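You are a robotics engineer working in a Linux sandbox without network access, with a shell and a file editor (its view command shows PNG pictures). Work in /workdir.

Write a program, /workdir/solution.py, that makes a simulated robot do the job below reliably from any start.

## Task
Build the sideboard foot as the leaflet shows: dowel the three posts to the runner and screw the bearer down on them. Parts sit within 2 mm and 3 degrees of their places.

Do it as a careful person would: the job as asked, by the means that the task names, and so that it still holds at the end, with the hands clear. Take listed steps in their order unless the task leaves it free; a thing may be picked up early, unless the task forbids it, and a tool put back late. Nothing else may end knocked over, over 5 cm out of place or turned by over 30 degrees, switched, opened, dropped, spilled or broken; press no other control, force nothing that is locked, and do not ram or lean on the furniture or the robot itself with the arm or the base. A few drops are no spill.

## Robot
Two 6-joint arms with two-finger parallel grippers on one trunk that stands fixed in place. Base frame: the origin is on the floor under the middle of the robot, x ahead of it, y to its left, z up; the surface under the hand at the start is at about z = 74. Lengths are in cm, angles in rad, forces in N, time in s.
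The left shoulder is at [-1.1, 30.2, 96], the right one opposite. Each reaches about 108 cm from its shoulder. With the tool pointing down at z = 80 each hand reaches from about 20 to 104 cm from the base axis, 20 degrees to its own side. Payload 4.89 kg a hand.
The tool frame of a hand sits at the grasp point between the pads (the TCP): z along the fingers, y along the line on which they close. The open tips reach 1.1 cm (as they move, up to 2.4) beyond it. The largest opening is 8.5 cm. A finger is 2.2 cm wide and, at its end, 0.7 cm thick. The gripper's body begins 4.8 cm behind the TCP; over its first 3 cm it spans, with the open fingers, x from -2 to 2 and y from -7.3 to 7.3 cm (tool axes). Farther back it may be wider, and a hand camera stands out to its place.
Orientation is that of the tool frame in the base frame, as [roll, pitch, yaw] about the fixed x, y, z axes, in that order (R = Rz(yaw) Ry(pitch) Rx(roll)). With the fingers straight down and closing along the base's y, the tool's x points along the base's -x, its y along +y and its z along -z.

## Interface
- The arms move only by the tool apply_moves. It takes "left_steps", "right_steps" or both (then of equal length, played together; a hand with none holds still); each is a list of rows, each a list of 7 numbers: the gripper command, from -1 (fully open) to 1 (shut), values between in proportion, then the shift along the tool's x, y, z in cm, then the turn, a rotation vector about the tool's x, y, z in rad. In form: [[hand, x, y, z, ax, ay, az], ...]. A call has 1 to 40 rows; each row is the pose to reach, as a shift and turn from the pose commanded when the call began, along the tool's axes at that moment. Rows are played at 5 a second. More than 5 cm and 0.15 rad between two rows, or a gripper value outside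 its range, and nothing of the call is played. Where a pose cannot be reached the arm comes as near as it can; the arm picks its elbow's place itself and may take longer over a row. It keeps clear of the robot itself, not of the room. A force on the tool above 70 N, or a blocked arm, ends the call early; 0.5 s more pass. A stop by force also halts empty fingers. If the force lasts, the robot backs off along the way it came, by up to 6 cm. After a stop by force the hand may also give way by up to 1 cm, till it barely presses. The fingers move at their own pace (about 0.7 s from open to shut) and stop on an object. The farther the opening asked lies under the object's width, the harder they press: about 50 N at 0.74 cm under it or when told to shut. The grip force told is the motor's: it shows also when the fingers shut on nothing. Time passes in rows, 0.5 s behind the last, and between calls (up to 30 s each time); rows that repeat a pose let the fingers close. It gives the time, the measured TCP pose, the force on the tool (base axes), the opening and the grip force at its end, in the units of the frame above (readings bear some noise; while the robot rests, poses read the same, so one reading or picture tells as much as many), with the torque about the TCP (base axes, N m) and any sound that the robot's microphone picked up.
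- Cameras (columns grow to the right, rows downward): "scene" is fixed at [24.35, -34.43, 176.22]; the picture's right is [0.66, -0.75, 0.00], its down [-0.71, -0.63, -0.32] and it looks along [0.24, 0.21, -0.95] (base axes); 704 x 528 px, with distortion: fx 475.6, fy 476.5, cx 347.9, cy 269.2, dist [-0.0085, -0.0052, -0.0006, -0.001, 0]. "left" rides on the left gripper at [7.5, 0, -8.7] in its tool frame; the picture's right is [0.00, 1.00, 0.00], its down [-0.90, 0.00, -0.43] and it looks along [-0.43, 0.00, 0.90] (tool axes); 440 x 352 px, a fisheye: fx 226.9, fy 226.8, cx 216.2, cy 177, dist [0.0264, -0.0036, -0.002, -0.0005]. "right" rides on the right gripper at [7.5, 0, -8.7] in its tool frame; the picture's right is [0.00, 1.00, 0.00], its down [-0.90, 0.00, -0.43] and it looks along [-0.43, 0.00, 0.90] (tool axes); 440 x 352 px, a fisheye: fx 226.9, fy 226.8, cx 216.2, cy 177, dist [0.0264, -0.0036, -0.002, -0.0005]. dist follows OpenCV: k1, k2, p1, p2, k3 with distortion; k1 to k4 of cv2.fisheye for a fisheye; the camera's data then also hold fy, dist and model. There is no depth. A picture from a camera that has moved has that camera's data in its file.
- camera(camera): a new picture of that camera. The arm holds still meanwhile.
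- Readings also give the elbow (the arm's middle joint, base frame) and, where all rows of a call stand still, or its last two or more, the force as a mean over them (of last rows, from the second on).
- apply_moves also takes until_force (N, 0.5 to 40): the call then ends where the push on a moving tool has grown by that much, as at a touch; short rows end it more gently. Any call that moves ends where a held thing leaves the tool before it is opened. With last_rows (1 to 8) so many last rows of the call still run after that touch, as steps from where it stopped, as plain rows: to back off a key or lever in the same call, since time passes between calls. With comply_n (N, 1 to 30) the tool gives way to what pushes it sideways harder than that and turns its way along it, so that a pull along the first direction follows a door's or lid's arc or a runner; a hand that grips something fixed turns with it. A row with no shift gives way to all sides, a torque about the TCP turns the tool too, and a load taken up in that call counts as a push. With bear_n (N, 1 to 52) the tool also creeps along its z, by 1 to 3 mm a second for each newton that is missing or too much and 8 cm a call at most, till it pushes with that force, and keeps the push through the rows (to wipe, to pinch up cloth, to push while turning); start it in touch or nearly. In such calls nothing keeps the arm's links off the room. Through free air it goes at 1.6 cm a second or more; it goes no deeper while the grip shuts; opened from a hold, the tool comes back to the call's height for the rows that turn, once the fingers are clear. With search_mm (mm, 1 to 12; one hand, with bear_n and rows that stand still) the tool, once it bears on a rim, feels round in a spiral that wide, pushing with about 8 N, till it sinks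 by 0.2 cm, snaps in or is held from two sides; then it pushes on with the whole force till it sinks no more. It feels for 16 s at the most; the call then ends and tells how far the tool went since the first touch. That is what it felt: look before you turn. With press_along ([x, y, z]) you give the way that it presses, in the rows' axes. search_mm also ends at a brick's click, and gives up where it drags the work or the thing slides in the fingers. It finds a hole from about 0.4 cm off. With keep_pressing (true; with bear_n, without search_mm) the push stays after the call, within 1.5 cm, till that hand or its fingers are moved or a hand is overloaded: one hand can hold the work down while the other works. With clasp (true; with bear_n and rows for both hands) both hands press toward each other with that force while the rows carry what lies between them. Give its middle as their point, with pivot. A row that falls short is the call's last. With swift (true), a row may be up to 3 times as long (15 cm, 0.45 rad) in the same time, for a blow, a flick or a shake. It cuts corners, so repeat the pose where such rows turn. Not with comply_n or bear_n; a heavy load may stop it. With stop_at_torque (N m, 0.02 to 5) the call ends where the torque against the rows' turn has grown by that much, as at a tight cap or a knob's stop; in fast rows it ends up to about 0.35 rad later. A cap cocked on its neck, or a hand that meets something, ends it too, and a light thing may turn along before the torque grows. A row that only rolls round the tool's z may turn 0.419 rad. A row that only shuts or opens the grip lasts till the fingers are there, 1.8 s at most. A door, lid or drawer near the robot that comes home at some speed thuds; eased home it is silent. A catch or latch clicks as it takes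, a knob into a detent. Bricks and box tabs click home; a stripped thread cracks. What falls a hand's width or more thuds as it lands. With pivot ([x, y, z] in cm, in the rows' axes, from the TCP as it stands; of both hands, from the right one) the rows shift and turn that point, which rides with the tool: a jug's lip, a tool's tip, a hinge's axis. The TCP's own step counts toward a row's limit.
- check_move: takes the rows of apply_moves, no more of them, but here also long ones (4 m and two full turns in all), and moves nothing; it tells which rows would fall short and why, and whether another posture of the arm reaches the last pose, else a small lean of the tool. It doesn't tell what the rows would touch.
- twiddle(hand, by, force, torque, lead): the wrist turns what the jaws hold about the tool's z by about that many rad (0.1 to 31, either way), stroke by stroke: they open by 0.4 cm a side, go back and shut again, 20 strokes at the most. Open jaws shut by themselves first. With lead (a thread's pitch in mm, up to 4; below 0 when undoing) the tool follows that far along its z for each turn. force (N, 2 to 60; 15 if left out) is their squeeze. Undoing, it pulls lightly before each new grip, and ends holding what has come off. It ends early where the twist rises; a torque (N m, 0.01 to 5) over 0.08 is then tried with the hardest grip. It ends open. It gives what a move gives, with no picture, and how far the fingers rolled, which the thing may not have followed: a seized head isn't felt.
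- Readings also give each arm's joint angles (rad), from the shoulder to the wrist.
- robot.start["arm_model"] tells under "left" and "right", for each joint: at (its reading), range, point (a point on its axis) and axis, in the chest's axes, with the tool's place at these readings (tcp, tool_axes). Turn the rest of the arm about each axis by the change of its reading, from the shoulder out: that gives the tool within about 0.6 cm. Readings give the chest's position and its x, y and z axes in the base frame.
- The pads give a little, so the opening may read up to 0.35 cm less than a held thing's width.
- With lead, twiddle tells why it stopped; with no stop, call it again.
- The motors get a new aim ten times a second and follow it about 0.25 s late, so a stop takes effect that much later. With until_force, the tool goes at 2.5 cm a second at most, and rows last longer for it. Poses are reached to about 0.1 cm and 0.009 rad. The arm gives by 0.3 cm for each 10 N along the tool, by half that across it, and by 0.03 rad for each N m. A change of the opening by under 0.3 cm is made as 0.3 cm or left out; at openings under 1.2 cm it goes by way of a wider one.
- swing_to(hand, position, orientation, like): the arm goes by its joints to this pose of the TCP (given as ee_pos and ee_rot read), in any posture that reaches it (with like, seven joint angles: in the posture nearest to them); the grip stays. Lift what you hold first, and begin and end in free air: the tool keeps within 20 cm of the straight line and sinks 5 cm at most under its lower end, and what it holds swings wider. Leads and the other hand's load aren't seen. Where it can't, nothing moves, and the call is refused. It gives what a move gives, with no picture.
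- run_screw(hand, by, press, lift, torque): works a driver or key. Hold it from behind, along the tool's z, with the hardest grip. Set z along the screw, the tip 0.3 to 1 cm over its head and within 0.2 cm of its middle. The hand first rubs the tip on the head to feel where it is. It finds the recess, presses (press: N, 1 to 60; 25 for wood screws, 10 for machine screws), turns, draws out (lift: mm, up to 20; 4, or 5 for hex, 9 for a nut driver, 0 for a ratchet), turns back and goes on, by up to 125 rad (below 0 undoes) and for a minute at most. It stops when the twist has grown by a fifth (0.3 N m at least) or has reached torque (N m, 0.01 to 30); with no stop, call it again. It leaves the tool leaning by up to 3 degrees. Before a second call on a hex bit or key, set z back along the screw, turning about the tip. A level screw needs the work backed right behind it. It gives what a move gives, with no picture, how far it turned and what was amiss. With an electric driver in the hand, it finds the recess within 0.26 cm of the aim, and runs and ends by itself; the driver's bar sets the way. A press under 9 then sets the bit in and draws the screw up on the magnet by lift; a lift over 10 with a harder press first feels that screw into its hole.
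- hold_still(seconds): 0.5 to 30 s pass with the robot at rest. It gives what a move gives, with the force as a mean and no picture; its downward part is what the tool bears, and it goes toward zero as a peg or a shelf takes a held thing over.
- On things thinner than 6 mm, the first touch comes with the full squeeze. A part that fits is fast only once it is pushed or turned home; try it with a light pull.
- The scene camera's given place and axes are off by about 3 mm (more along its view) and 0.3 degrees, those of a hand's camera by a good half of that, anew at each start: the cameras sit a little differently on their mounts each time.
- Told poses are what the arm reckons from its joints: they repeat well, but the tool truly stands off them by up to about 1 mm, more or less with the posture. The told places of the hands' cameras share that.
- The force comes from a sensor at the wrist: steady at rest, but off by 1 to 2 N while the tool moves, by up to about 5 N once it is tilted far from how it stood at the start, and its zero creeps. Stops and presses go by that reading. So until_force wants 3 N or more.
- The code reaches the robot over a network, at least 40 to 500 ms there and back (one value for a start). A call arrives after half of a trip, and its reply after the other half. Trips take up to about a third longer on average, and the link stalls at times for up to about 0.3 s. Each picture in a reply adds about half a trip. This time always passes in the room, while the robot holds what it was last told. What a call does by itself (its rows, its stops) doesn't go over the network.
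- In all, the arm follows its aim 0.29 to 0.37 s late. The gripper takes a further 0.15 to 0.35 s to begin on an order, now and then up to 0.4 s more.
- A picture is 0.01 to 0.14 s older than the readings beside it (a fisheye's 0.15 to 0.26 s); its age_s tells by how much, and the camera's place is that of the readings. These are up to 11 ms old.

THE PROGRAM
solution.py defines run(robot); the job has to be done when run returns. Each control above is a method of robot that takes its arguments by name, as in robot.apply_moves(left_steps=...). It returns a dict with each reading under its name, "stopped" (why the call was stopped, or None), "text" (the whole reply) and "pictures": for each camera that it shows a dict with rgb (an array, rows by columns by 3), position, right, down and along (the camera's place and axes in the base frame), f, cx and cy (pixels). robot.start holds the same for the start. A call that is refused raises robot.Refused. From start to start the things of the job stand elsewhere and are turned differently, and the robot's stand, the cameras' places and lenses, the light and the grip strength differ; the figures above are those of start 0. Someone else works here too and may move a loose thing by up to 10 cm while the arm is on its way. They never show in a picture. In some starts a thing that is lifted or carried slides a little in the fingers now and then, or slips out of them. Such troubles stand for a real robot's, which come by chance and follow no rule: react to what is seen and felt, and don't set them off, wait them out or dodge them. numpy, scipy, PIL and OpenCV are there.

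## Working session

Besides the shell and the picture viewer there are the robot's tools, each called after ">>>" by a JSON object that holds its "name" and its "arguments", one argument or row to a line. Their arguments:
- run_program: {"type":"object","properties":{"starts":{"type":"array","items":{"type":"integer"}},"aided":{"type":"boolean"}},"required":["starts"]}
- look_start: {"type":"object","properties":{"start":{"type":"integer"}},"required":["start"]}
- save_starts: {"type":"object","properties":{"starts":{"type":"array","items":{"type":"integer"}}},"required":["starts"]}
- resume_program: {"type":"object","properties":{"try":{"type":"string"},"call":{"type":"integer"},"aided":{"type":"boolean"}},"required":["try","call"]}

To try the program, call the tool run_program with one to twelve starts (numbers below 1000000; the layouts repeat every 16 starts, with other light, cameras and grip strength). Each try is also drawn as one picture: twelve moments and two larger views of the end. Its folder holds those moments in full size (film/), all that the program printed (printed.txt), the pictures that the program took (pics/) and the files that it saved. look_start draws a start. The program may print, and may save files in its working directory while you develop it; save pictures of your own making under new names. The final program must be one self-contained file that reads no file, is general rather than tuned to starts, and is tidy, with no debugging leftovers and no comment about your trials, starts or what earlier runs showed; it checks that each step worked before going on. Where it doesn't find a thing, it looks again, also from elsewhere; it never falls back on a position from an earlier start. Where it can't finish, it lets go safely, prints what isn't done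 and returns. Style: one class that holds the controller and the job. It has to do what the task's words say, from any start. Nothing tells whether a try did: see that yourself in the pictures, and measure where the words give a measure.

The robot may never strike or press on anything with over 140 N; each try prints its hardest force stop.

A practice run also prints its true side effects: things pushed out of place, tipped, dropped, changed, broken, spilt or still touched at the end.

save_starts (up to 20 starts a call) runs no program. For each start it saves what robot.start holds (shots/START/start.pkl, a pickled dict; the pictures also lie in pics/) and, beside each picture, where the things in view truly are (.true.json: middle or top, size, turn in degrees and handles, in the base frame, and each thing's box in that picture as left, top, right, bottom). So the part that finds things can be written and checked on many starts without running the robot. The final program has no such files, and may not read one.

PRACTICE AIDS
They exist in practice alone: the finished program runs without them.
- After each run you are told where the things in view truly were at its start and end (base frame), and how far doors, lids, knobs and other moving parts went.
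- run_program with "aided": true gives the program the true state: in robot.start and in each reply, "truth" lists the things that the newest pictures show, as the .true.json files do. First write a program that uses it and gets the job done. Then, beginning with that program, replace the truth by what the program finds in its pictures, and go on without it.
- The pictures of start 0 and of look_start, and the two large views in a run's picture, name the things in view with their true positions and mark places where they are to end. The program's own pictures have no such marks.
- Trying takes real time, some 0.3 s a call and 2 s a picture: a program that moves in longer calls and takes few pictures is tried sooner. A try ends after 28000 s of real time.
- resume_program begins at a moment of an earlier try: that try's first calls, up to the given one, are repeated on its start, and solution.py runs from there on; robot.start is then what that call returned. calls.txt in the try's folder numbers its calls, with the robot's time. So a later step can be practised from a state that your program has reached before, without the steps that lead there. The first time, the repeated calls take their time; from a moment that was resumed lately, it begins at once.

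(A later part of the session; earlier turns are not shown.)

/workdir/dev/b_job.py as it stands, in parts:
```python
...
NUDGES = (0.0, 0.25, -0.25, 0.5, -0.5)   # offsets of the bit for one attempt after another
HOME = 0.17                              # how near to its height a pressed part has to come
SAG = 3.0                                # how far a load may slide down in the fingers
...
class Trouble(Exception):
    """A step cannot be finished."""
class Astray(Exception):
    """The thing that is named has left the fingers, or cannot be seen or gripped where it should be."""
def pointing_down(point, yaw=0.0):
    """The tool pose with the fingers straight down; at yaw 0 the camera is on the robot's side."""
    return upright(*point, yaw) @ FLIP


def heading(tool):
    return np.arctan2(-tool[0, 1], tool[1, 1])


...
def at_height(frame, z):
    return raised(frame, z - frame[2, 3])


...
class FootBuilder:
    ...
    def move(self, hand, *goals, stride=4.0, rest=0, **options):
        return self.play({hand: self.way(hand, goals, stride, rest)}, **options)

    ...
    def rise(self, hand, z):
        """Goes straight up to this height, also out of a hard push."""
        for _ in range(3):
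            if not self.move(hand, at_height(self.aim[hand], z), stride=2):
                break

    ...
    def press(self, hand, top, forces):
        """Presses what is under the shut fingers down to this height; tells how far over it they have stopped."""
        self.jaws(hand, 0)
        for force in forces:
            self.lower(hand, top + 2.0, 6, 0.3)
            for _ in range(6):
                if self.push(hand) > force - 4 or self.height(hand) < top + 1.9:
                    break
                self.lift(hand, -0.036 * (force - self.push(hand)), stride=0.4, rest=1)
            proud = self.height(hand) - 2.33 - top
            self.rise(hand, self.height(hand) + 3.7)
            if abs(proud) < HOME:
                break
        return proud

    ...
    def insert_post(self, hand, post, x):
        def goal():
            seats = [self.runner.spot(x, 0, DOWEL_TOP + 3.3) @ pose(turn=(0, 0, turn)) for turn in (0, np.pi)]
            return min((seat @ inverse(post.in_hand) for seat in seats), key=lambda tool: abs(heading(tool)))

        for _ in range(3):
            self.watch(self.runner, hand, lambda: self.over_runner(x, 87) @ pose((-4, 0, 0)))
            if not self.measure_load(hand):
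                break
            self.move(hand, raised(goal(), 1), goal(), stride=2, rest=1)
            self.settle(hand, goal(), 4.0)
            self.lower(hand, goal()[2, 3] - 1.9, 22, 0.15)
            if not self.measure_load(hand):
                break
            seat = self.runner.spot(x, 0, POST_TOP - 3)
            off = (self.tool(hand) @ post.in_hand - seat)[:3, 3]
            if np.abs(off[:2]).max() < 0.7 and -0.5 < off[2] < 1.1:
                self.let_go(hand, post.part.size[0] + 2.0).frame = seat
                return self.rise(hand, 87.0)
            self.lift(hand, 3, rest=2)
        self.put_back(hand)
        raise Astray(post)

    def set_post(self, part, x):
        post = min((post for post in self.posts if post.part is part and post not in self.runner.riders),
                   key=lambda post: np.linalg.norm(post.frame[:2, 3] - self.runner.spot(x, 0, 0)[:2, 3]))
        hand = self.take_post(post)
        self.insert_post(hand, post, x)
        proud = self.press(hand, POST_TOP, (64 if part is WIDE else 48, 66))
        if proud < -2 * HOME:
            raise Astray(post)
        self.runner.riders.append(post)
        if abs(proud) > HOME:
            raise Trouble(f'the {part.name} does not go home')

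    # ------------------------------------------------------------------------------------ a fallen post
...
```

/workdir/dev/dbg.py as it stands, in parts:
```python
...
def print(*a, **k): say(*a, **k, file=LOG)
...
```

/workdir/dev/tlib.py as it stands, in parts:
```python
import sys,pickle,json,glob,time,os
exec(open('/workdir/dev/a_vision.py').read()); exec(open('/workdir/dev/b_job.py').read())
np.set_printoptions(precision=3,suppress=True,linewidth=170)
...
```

>>> {"name": "resume_program", "arguments": {
  "try": "048_start177",
  "call": 151,
  "aided": true
}}

```text
start 177: the program ran to its end; ended at 480 s after 106 calls; force stops 0; side effects: none; picture: runs/054_start177/film.png
truly, at the start (base frame, cm): foot runner middle [52.6, -7.9, 75.3], turned -74.0 degrees; wide post middle [51.7, 26.5, 77.0], turned 177.0 degrees; narrow post middle [38.1, 18.8, 77.0], turned 166.0 degrees; wide post middle [59.7, 20.8, 77.0], turned -172.0 degrees; foot bearer middle [39.7, -5.2, 74.9], turned -93.0 degrees; wooden dowel middle [34.3, -30.1, 77.8], turned -97.0 degrees; wooden dowel middle [33.9, -33.1, 77.8], turned -97.0 degrees; wood screw middle [33.6, -36.1, 76.6], turned -97.0 degrees; wooden dowel middle [33.2, -39.0, 77.8], turned -97.0 degrees; wood screw middle [37.3, -30.5, 76.6], turned -97.0 degrees; wooden dowel middle [36.9, -33.4, 77.8], turned -97.0 degrees; wooden dowel middle [36.5, -36.4, 77.8], turned -97.0 degrees; wood screw middle [36.2, -39.4, 76.6], turned -97.0 degrees; electric cross screwdriver middle [58.3, -37.5, 89.9], turned -127.0 degrees; cross screwdriver middle [53.3, -44.2, 84.1], turned -127.0 degrees; way bar (green end pushed in: it drives in; red: o middle [57.9, -37.2, 84.8], slid to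 0.5 (shut -0.5, open 0.5)
truly, at the end (base frame, cm): foot runner middle [51.2, -8.2, 75.3], turned -77.0 degrees; wide post middle [51.7, 26.5, 77.0], turned 177.0 degrees; narrow post middle [51.2, -8.2, 79.6], turned 157.0 degrees; wide post middle [48.3, 3.9, 79.6], turned -113.0 degrees; foot bearer middle [39.7, -5.2, 74.9], turned -93.0 degrees; wood screw middle [33.6, -36.1, 76.6], turned -97.0 degrees; wooden dowel middle [33.2, -39.0, 77.8], turned -97.0 degrees; wood screw middle [37.3, -30.5, 76.6], turned -97.0 degrees; wooden dowel middle [36.5, -36.4, 77.8], turned -97.0 degrees; wood screw middle [36.2, -39.4, 76.6], turned -97.0 degrees; cross screwdriver middle [53.3, -44.2, 84.1], turned -127.0 degrees; electric cross screwdriver middle [58.3, -37.5, 89.9], turned -127.0 degrees; striped model door middle [48.7, 42.5, 79.5], turned -90.0 degrees; striped model door middle [52.2, 42.5, 79.5], turned -90.0 degrees; wide back panel middle [55.7, 42.5, 79.5], turned -90.0 degrees; narrow back panel middle [59.2, 42.5, 79.5], turned -90.0 degrees
truly, parts that move: way bar (green end pushed in: it drives in; red: o slides from -5 (shut) to 5 (open) mm: 5 at the start, 5 to 5 on the way, 5 at the end; electric cross screwdriver shaft turns from 0 (shut) to 360 (open) degrees: -0 at the start, -0 to -0 on the way, -0 at the end
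```

>>> {"name": "resume_program", "arguments": {
  "try": "048_start177",
  "call": 153,
  "aided": true
}}

```text
start 177: the program ran to its end; ended at 496 s after 117 calls; force stops 0; side effects: none; picture: runs/055_start177/film.png
truly, at the start (base frame, cm): foot runner middle [52.6, -7.9, 75.3], turned -74.0 degrees; wide post middle [51.7, 26.5, 77.0], turned 177.0 degrees; narrow post middle [38.1, 18.8, 77.0], turned 166.0 degrees; wide post middle [59.7, 20.8, 77.0], turned -172.0 degrees; foot bearer middle [39.7, -5.2, 74.9], turned -93.0 degrees; wooden dowel middle [34.3, -30.1, 77.8], turned -97.0 degrees; wooden dowel middle [33.9, -33.1, 77.8], turned -97.0 degrees; wood screw middle [33.6, -36.1, 76.6], turned -97.0 degrees; wooden dowel middle [33.2, -39.0, 77.8], turned -97.0 degrees; wood screw middle [37.3, -30.5, 76.6], turned -97.0 degrees; wooden dowel middle [36.9, -33.4, 77.8], turned -97.0 degrees; wooden dowel middle [36.5, -36.4, 77.8], turned -97.0 degrees; wood screw middle [36.2, -39.4, 76.6], turned -97.0 degrees; electric cross screwdriver middle [58.3, -37.5, 89.9], turned -127.0 degrees; cross screwdriver middle [53.3, -44.2, 84.1], turned -127.0 degrees; way bar (green end pushed in: it drives in; red: o middle [57.9, -37.2, 84.8], slid to 0.5 (shut -0.5, open 0.5)
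truly, at the end (base frame, cm): foot runner middle [51.2, -8.2, 75.3], turned -77.0 degrees; wide post middle [51.7, 26.5, 77.0], turned 177.0 degrees; narrow post middle [51.2, -8.2, 79.6], turned -152.0 degrees; wide post middle [48.3, 4.0, 79.6], turned -119.0 degrees; foot bearer middle [39.7, -5.2, 74.9], turned -93.0 degrees; wood screw middle [33.6, -36.1, 76.6], turned -97.0 degrees; wooden dowel middle [33.2, -39.0, 77.8], turned -97.0 degrees; wood screw middle [37.3, -30.5, 76.6], turned -97.0 degrees; wooden dowel middle [36.5, -36.4, 77.8], turned -97.0 degrees; wood screw middle [36.2, -39.4, 76.6], turned -97.0 degrees; cross screwdriver middle [53.3, -44.2, 84.1], turned -127.0 degrees; electric cross screwdriver middle [58.3, -37.5, 89.9], turned -127.0 degrees; striped model door middle [48.7, 42.5, 79.5], turned -90.0 degrees; striped model door middle [52.2, 42.5, 79.5], turned -90.0 degrees; wide back panel middle [55.7, 42.6, 79.5], turned -90.0 degrees; narrow back panel middle [59.2, 42.5, 79.5], turned -90.0 degrees
truly, parts that move: way bar (green end pushed in: it drives in; red: o slides from -5 (shut) to 5 (open) mm: 5 at the start, 5 to 5 on the way, 5 at the end; electric cross screwdriver shaft turns from 0 (shut) to 360 (open) degrees: -0 at the start, -0 to -0 on the way, -0 at the end
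```

```bash
cd /workdir && grep -vE "^\s+\| " runs/053_start177/log.txt | cut -c1-170; echo; grep -E "made out|STATE|tumbled|spot|foot|slipped|Stopped|built|put_back|measure_load" runs/054_start177/log.txt | cut -c1-170 | head -50; echo; grep -E "STATE|spot|slipped|Stopped|built|press<" runs/055_start177/log.txt | cut -c1-170 | head -40
```

```text
STATE 5 call 142
STEP 5 set the middle post
#143 t256 l travel<watch<insert_post<set_post [56.54 -6.7  86.95] F [ 0.  -0.4  0.2] w 4.0 g 49 
#144 pic l watch<insert_post<set_post<persist INHAND narrow post [ 0.05 -0.05  5.05] tilt 83 model [ 0.  -0.   0.7]
   fit runner q0.88 n[131 141] m2 d [0.03 0.06 0.  ] [0.  0.  0.3] err [-0.14  0.03  0.  ] fit_thing<best<watch<insert_po
   fit runner q0.88 n[131 141] m2 d [0.03 0.06 0.  ] [0.  0.  0.3] err [-0.14  0.03  0.  ] fit_thing<best<watch<insert_po
#145 pic l measure_load<insert_post<set_post<persist<persist INHAND narrow post [ 0.05 -0.05  5.05] tilt 83 model [ 0.  -0.   0.7]
   fit narrow post q0.40 n[34 16] m1 d [-0.   -0.04  0.02] [-3.6  0.  -0. ] err [-0.    0.09  4.37] measure_load<insert_post<set_p
   fit narrow post q0.41 n[35 20] m0 d [-0.   -0.08  0.34] [-2.8 -0.  -0. ] err [-0.04  0.07  3.99] measure_load<insert_post<set_p
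   fit narrow post q0.33 n[35 26] m0 d [ 0.   -0.09  0.12] [-3.  0. -0.] err [-0.05  0.06  3.07] measure_load<insert_post<set_p
   fit narrow post q0.33 n[35 32] m0 d [ 0.   -0.12  0.01] [-2.9  0.  -0. ] err [-0.08  0.05  2.26] measure_load<insert_post<set_p
   fit narrow post q0.51 n[37 38] m0 d [ 0.   -0.16 -0.17] [-2.2  0.  -0. ] err [-0.12  0.03  1.38] measure_load<insert_post<set_p
   fit narrow post q0.47 n[37 42] m0 d [ 0.   -0.16  0.36] [-0.8  0.   0. ] err [-0.11  0.03  1.21] measure_load<insert_post<set_p
   fit narrow post q0.76 n[39 48] m1 d [ 0.   -0.05 -0.27] [ 7.7  0.  -0. ] err [-0.01  0.05 -0.12] measure_load<insert_post<set_p
   fit narrow post q0.77 n[39 48] m1 d [ 0.   -0.04  0.41] [7.7 0.  0. ] err [-0.01  0.05 -0.14] measure_load<insert_post<set_p
   fit narrow post q0.53 n[22 14] m0 d [-0.   -0.02 -0.22] [-1.2  0.  -0. ] err [0.02 0.09 4.83] measure_load<insert_post<set_p
#146 t258 l insert_post<set_post<persist<persist [53.39 -7.63 86.41] F [0.2 0.4 0. ] w 4.0 g 50 
#147 t261 l lower<insert_post<set_post<persist [53.41 -7.7  85.18] F [-0.7 -1.1 13.2] w 4.0 g 50 
#148 pic l measure_load<insert_post<set_post<persist<persist INHAND narrow post [-0.01 -0.03  5.02] tilt 90 model [ 0.04 -0.    5.19]
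   fit narrow post q1.00 n[39 48] m1 d [-0.01  0.03  0.03] [-0.2  0.  -0. ] err [-0.06  0.01 -0.13] measure_load<insert_post<set_p
#149 t264 l jaws<let_go<insert_post<set_post<persist [53.4  -7.73 85.19] F [0.2 0.1 0.2] w 6.0 g 0 
#150 t265 l rise<insert_post<set_post<persist [53.34 -7.67 87.05] F [0.4 0.3 0.1] w 6.0 g 0 
#151 t267 l jaws<press<set_post<persist<persist [53.34 -7.68 87.04] F [ 0.   0.  -0.5] w 0.0 g 40 
#152 t269 l lower<press<set_post<persist [53.36 -7.67 85.76] F [ 0.6 -0.4  1.1] w 0.0 g 42 TOUCH
#153 t271 l press<set_post<persist [53.44 -7.64 85.24] F [-4.7  5.1 26.5] w 0.0 g 42 
#154 t273 l press<set_post<persist [53.46 -7.65 85.08] F [-6.4  6.6 39.6] w 0.0 g 41 
#155 t274 l press<set_post<persist [53.46 -7.66 85.07] F [-7.3  7.2 46. ] w 0.0 g 42 
#156 t275 l rise<press<set_post<persist [53.35 -7.59 88.8 ] F [ 0.7 -0.1 -0.5] w 0.0 g 40 
The foot is built.
#157 t280 l travel<park<clear_hands<finish [ 47.74  42.14 105.77] F [0.4 0.  1.1] w 0.0 g 39 
#158 pic l finish 
#159 pic r finish 
#160 pic s finish 

STATE 5 call 151
#152 pic l measure_load<insert_once<set_post<persist<persist INHAND narrow post [-1.22  0.08  1.67] tilt 33 model [ 0.  -0.   5.2]
   fit narrow post q0.08 n[39 44] m1 d [-0.   -0.02  0.44] [ 0.5 -0.  -0. ] err [-1.18 -0.35 -3.1 ] measure_load<insert_once<set_p
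   fit narrow post q0.01 n[39 48] m0 d [-0.   -0.01 -0.  ] [ 0.2 -0.  -0. ] err [-1.17 -0.33 -4.24] measure_load<insert_once<set_p
   fit narrow post q0.14 n[39 50] m0 d [-0.    0.01  0.1 ] [-0.3 -0.   0. ] err [-1.16 -0.31 -4.84] measure_load<insert_once<set_p
   fit narrow post q0.21 n[39 56] m0 d [ 0.   -0.06 -0.35] [-2.5 -0.  -0. ] err [-1.22 -0.31 -5.99] measure_load<insert_once<set_p
   fit narrow post q0.21 n[39 65] m0 d [ 0.   -0.01 -0.06] [-0.9 -0.  -0. ] err [-1.17 -0.28 -6.4 ] measure_load<insert_once<set_p
   fit narrow post q0.20 n[39 68] m1 d [-0.    0.01 -0.2 ] [ 4. -0. -0.] err [-1.16 -0.26 -7.24] measure_load<insert_once<set_p
   fit narrow post q0.05 n[39 68] m1 d [-0.    0.01  0.04] [-0.2 -0.  -0. ] err [-1.15 -0.25 -7.7 ] measure_load<insert_once<set_p
   fit narrow post q0.04 n[39 68] m1 d [-0.    0.03  0.47] [-2.5 -0.  -0. ] err [-1.14 -0.24 -7.97] measure_load<insert_once<set_p
   fit narrow post q0.11 n[39 44] m1 d [-0.   -0.06 -0.07] [ 2.2 -0.   0. ] err [-1.22 -0.37 -2.91] measure_load<insert_once<set_p
made out False
#153 t267 l put_back<insert_once<set_post [52.4  -7.45 83.53] F [ 0.1 -0.3  0. ] w 4.0 g 50 
#154 t271 l travel<put_back<insert_once<set_post [38.03 18.83 88.29] F [0.  0.3 0.1] w 4.0 g 51 
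#155 t276 l lower<put_back<insert_once<set_post [38.02 18.78 82.94] F [ 0.2  0.6 -0.2] w 4.0 g 51 
#156 t278 l lower<put_back<insert_once<set_post [38.04 18.78 82.03] F [ 0.5  0.6 -0.2] w 4.0 g 51 
#157 t279 l jaws<let_go<put_back<insert_once<set_post [38.03 18.78 82.03] F [0.1 0.  0.4] w 5.8 g 0 
#158 t281 l put_back<insert_once<set_post [37.97 18.81 87.98] F [ 0.3 -0.3 -0.3] w 5.8 g 0 
STATE fall158 call 158
   tumbled narrow post q0.99 at [35.47 18.24 75.79] up [-0.01  1.    0.  ] z [0.97 0.22 0.  ] err [-0.03 -0.06 -0.01] ([6.0, 4.0, 3.6], 0)
   tumbled narrow post q0.97 at [35.51 18.25 75.75] up [-0.    1.    0.01] z [0.97 0.23 0.01] err [ 0.01 -0.05 -0.05] ([6.0, 4.0, 3.6], 0)
   spot [66. 22. 74.] 0.5 5.4 s
   tumbled narrow post q0.96 at [65.95 22.01 75.77] up [-0.  1. -0.] z [ 0.88  0.48 -0.  ] err [-0.05  0.01 -0.03] ([6.0, 4.0, 3.6], 0)
   tumbled narrow post q0.96 at [65.94 22.05 76.93] up [-0. -0.  1.] z [-0. -0.  1.] err [-0.06 -0.05 -0.07] ([6.0, 4.0, 3.6], 90)
   foot 1.12
   tumbled narrow post q0.94 at [65.91 21.98 75.76] up [ 0. -1.  0.] z [0.87 0.49 0.  ] err [-0.09 -0.02 -0.04] ([6.0, 4.0, 3.6], 180)
   tumbled narrow post q0.95 at [65.93 22.05 76.94] up [0. 0. 1.] z [-0.  0.  1.] err [-0.07 -0.05 -0.06] ([6.0, 4.0, 3.6], 90)
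   foot 0.04
STATE 5_230 call 230
#242 pic l measure_load<insert_post<set_post<persist<persist INHAND narrow post [-0.16  0.06  0.66] tilt 90 model [0.  0.  0.7]
   fit narrow post q0.98 n[33 16] m1 d [-0.01  0.09 -0.05] [ 1. -0.  0.] err [-0.05 -0.06 -0.09] measure_load<insert_post<set_p
#245 pic l measure_load<insert_post<set_post<persist<persist INHAND narrow post [-0.07  0.08  0.7 ] tilt 90 model [-0.09  0.01  0.75]
   fit narrow post q1.00 n[33 16] m1 d [-0.01 -0.01  0.01] [-0.  0. -0.] err [ 0.02 -0.06 -0.04] measure_load<insert_post<set_p
The foot is built.

STATE 5 call 153
#154 t271 l jaws<press<set_post<persist<persist [52.32 -7.51 86.92] F [0.4 0.  0.3] w 0.0 g 42 
#155 t274 l lower<press<set_post<persist [52.34 -7.53 84.62] F [-0.5 -0.2 -0.1] w 0.0 g 42 
#156 t276 l press<set_post<persist [52.33 -7.52 82.86] F [-0.3  0.9  0.8] w 0.0 g 42 
#157 t277 l rise<press<set_post<persist [52.31 -7.5  86.59] F [ 0.4  0.  -0.4] w 0.0 g 42 
#158 t279 l lower<press<set_post<persist [52.36 -7.5  84.61] F [0.5 0.2 0.7] w 0.0 g 42 
#159 t281 l press<set_post<persist [52.35 -7.49 82.24] F [ 0.2 -0.1  0.4] w 0.0 g 42 
#160 t282 l rise<press<set_post<persist [52.35 -7.47 85.93] F [ 0.1 -0.1 -0.1] w 0.0 g 42 
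STATE fall160 call 160
   spot [64.  2. 74.] 1.5 6.2 s
STATE 5_238 call 238
#261 t483 l jaws<press<set_post<persist<persist [51.21 -8.2  86.99] F [0.1 0.6 0.5] w 0.0 g 37 
#262 t485 l lower<press<set_post<persist [51.23 -8.21 85.55] F [0.  0.8 2. ] w 0.0 g 41 TOUCH
#263 t487 l press<set_post<persist [51.22 -8.22 85.12] F [-5.5  5.1 27.2] w 0.0 g 42 
#264 t488 l press<set_post<persist [51.22 -8.24 85.  ] F [-7.5  6.4 42.3] w 0.0 g 42 
#265 t490 l press<set_post<persist [51.22 -8.24 84.99] F [-7.9  6.6 46.3] w 0.0 g 42 
#266 t491 l rise<press<set_post<persist [51.17 -8.13 88.63] F [-0.2  0.2  0.1] w 0.0 g 37 
The foot is built.
```

```bash
cd /workdir && cat > dev/t49.py <<'EOF'
import glob, re, numpy as np
out = {'set_post': [], 'set_dowel': []}
for f in sorted(glob.glob('/workdir/runs/03[0-8]*/log.txt')):
    prev = None
    for l in open(f):
        m = re.match(r'#(\d+) t\d+ (\w) (\S+) \[(.*?)\] F \[(.*?)\]', l)
        if not m: continue
        if m[3].startswith('rise<press') and prev and not prev[3].startswith('rise'):
            k = 'set_post' if 'set_post' in m[3] else 'set_dowel'
            out[k].append((float(prev[4].split()[2]) - 2.33 - (82.6 if k == 'set_post' else 78.0), float(prev[5].split()[2]), f.split('/')[3], m[1], m[2]))
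        prev = m
for k, v in out.items():
    p = np.array([x[0] for x in v]); print(k, len(p), np.percentile(p, [0, 2, 10, 50, 90, 98, 100]).round(2))
    for x in v:
        if abs(x[0]) > 0.125: print('   ', round(x[0], 2), x[1:])
EOF
python3 dev/t49.py
```

```text
set_post 69 [-0.05 -0.03 -0.01  0.05  0.1   0.14  0.14]
    0.14 (62.5, '036_start151', '117', 'l')
    0.14 (47.0, '036_start151', '165', 'l')
    0.14 (61.6, '036_start151', '240', 'l')
    0.13 (60.4, '036_start160', '230', 'l')
set_dowel 115 [-0.08 -0.08 -0.05 -0.01  0.05  0.08  0.1 ]
```

```bash
cd /workdir && python3 - <<'EOF'
s = open('dev/b_job.py').read()
s = s.replace("HOME = 0.17 ", "HOME = 0.24 ")
s = s.replace("            if abs(proud) < HOME:\n", "            if abs(proud) < 0.7 * HOME:\n")
s = s.replace('''        if proud < -2 * HOME:
            raise Astray(post)
        self.runner.riders.append(post)
        if abs(proud) > HOME:
            raise Trouble(f'the {part.name} does not go home')
''', '''        if proud < -HOME:
            raise Astray(post)
        if proud > HOME:
            raise Trouble(f'the {part.name} does not go home')
        self.runner.riders.append(post)
''')
s = s.replace('''.frame = seat
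                return self.rise(hand, 87.0)
''', '''.frame = seat
                over = pointing_down([*seat[:2, 3], 87], heading(self.aim[hand]))
                return self.move(hand, at_height(self.aim[hand], 87), over, stride=2, rest=1)
''')
open('dev/b_job.py', 'w').write(s)
EOF
grep -hE "jaws<set_middle_screw" runs/03[0-8]*/log.txt | awk '{for(i=1;i<=NF;i++) if($i=="w") printf "%s ", $(i+1)}' | tr ' ' '\n' | grep -v "^6" | sort | uniq -c | tr '\n' ' '; echo; grep -hE "set_middle_screw.*TOUCH" runs/03[0-8]*/log.txt | cut -c1-150 | head; grep -h "Stopped" runs/0[34]*/log.txt runs/0[34]*/printed.txt | cut -c1-90 | sort | uniq -c; grep -n "raise Trouble" dev/b_job.py
```

```text
      2 3.99      11 4.0       2 4.01       1 4.02       2 4.04       1 4.05       1 4.06 
      1 Stopped: Can't get local object 'run.<locals>.rise'. Not done: drive the right screw; driv
      1 Stopped: not all parts and tools are found. Not done: find the parts; set a dowel for the 
      3 Stopped: test. Not done: fail.
      2 Stopped: the bearer cannot be made out. Not done: lay the bearer on the posts; drive the r
      1 Stopped: the driver does not go into its block. Not done: drive the right screw; drive the
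      1 Stopped: the driver does not go into its block. Not done: put the driver back.
      1 Stopped: the narrow post does not go home. Not done: set the middle post; set a dowel for 
      1 Stopped: the narrow post does not stand square. Not done: check the foot.
      1 Stopped: the runner cannot be made out. Not done: drive the left screw; drive the middle s
      1 Stopped: the runner is lost. Not done: drive the right screw; drive the left screw.
      1 Stopped: the screw does not go home. Not done: drive the left screw; drive the middle scre
412:        raise Trouble('not all parts and tools are found')
433:        raise Trouble(f'the {hand} camera cannot be calibrated')
446:            raise Trouble('the posts cannot be told apart')
489:        raise Trouble('no dowel comes out of the stand')
505:        raise Trouble('the dowel does not go into its hole')
511:            raise Trouble('the dowel does not go home')
563:            raise Trouble(f'the {part.name} does not go home')
599:        raise Trouble(f'the fallen {thing.part.name} is not found')
621:        raise Trouble(f'there is no room to stand the {post.part.name} up')
680:        raise Trouble(f'the fallen {post.part.name} cannot be stood up')
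726:        raise Trouble('the bearer does not come to rest on the posts')
743:        raise Trouble('the bearer does not lie true on the posts')
814:            raise Trouble(f'the {load.part.name} cannot be handed over')
868:        raise Trouble('the fallen bearer cannot be laid right')
888:        raise Trouble('the driver cannot be gripped')
941:        raise Trouble('the screw does not come out of the stand')
979:                    raise Trouble('the screw has been lost on the way')
983:        raise Trouble('the screw does not go home')
1018:                raise Trouble('the fingers do not get round the narrow post')
1021:                raise Trouble('the narrow post is not held square')
1045:        raise Trouble('the driver does not go into its block')
1062:            raise Trouble('a post does not stand square')
1087:        raise Trouble(f'the {astray.part.name} cannot be kept in hand')
1095:            raise Trouble(f'the {thing.part.name} is lost')
```

```bash
cd /workdir && cat dev/a_vision.py dev/b_job.py > solution.py; cp solution.py dev/final_056.py; cp dev/b_job.py dev/b_job_056.py; grep -n '.\{121,\}' solution.py; python3 -c "import solution; print('ok')"; sed -n 525,566p dev/b_job.py
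```

```text
ok
                self.hold(hand, post, inverse(grasp()) @ post.frame)
                self.lift(hand, 3, stride=1.5, rest=2)
                return hand
        raise Astray(post)

    def insert_post(self, hand, post, x):
        def goal():
            seats = [self.runner.spot(x, 0, DOWEL_TOP + 3.3) @ pose(turn=(0, 0, turn)) for turn in (0, np.pi)]
            return min((seat @ inverse(post.in_hand) for seat in seats), key=lambda tool: abs(heading(tool)))

        for _ in range(3):
            self.watch(self.runner, hand, lambda: self.over_runner(x, 87) @ pose((-4, 0, 0)))
            if not self.measure_load(hand):
                break
            self.move(hand, raised(goal(), 1), goal(), stride=2, rest=1)
            self.settle(hand, goal(), 4.0)
            self.lower(hand, goal()[2, 3] - 1.9, 22, 0.15)
            if not self.measure_load(hand):
                break
            seat = self.runner.spot(x, 0, POST_TOP - 3)
            off = (self.tool(hand) @ post.in_hand - seat)[:3, 3]
            if np.abs(off[:2]).max() < 0.7 and -0.5 < off[2] < 1.1:
                self.let_go(hand, post.part.size[0] + 2.0).frame = seat
                over = pointing_down([*seat[:2, 3], 87], heading(self.aim[hand]))
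                return self.move(hand, at_height(self.aim[hand], 87), over, stride=2, rest=1)
            self.lift(hand, 3, rest=2)
        self.put_back(hand)
        raise Astray(post)

    def set_post(self, part, x):
        post = min((post for post in self.posts if post.part is part and post not in self.runner.riders),
                   key=lambda post: np.linalg.norm(post.frame[:2, 3] - self.runner.spot(x, 0, 0)[:2, 3]))
        hand = self.take_post(post)
        self.insert_post(hand, post, x)
        proud = self.press(hand, POST_TOP, (64 if part is WIDE else 48, 66))
        if proud < -HOME:
            raise Astray(post)
        if proud > HOME:
            raise Trouble(f'the {part.name} does not go home')
        self.runner.riders.append(post)

    # ------------------------------------------------------------------------------------ a fallen post
```

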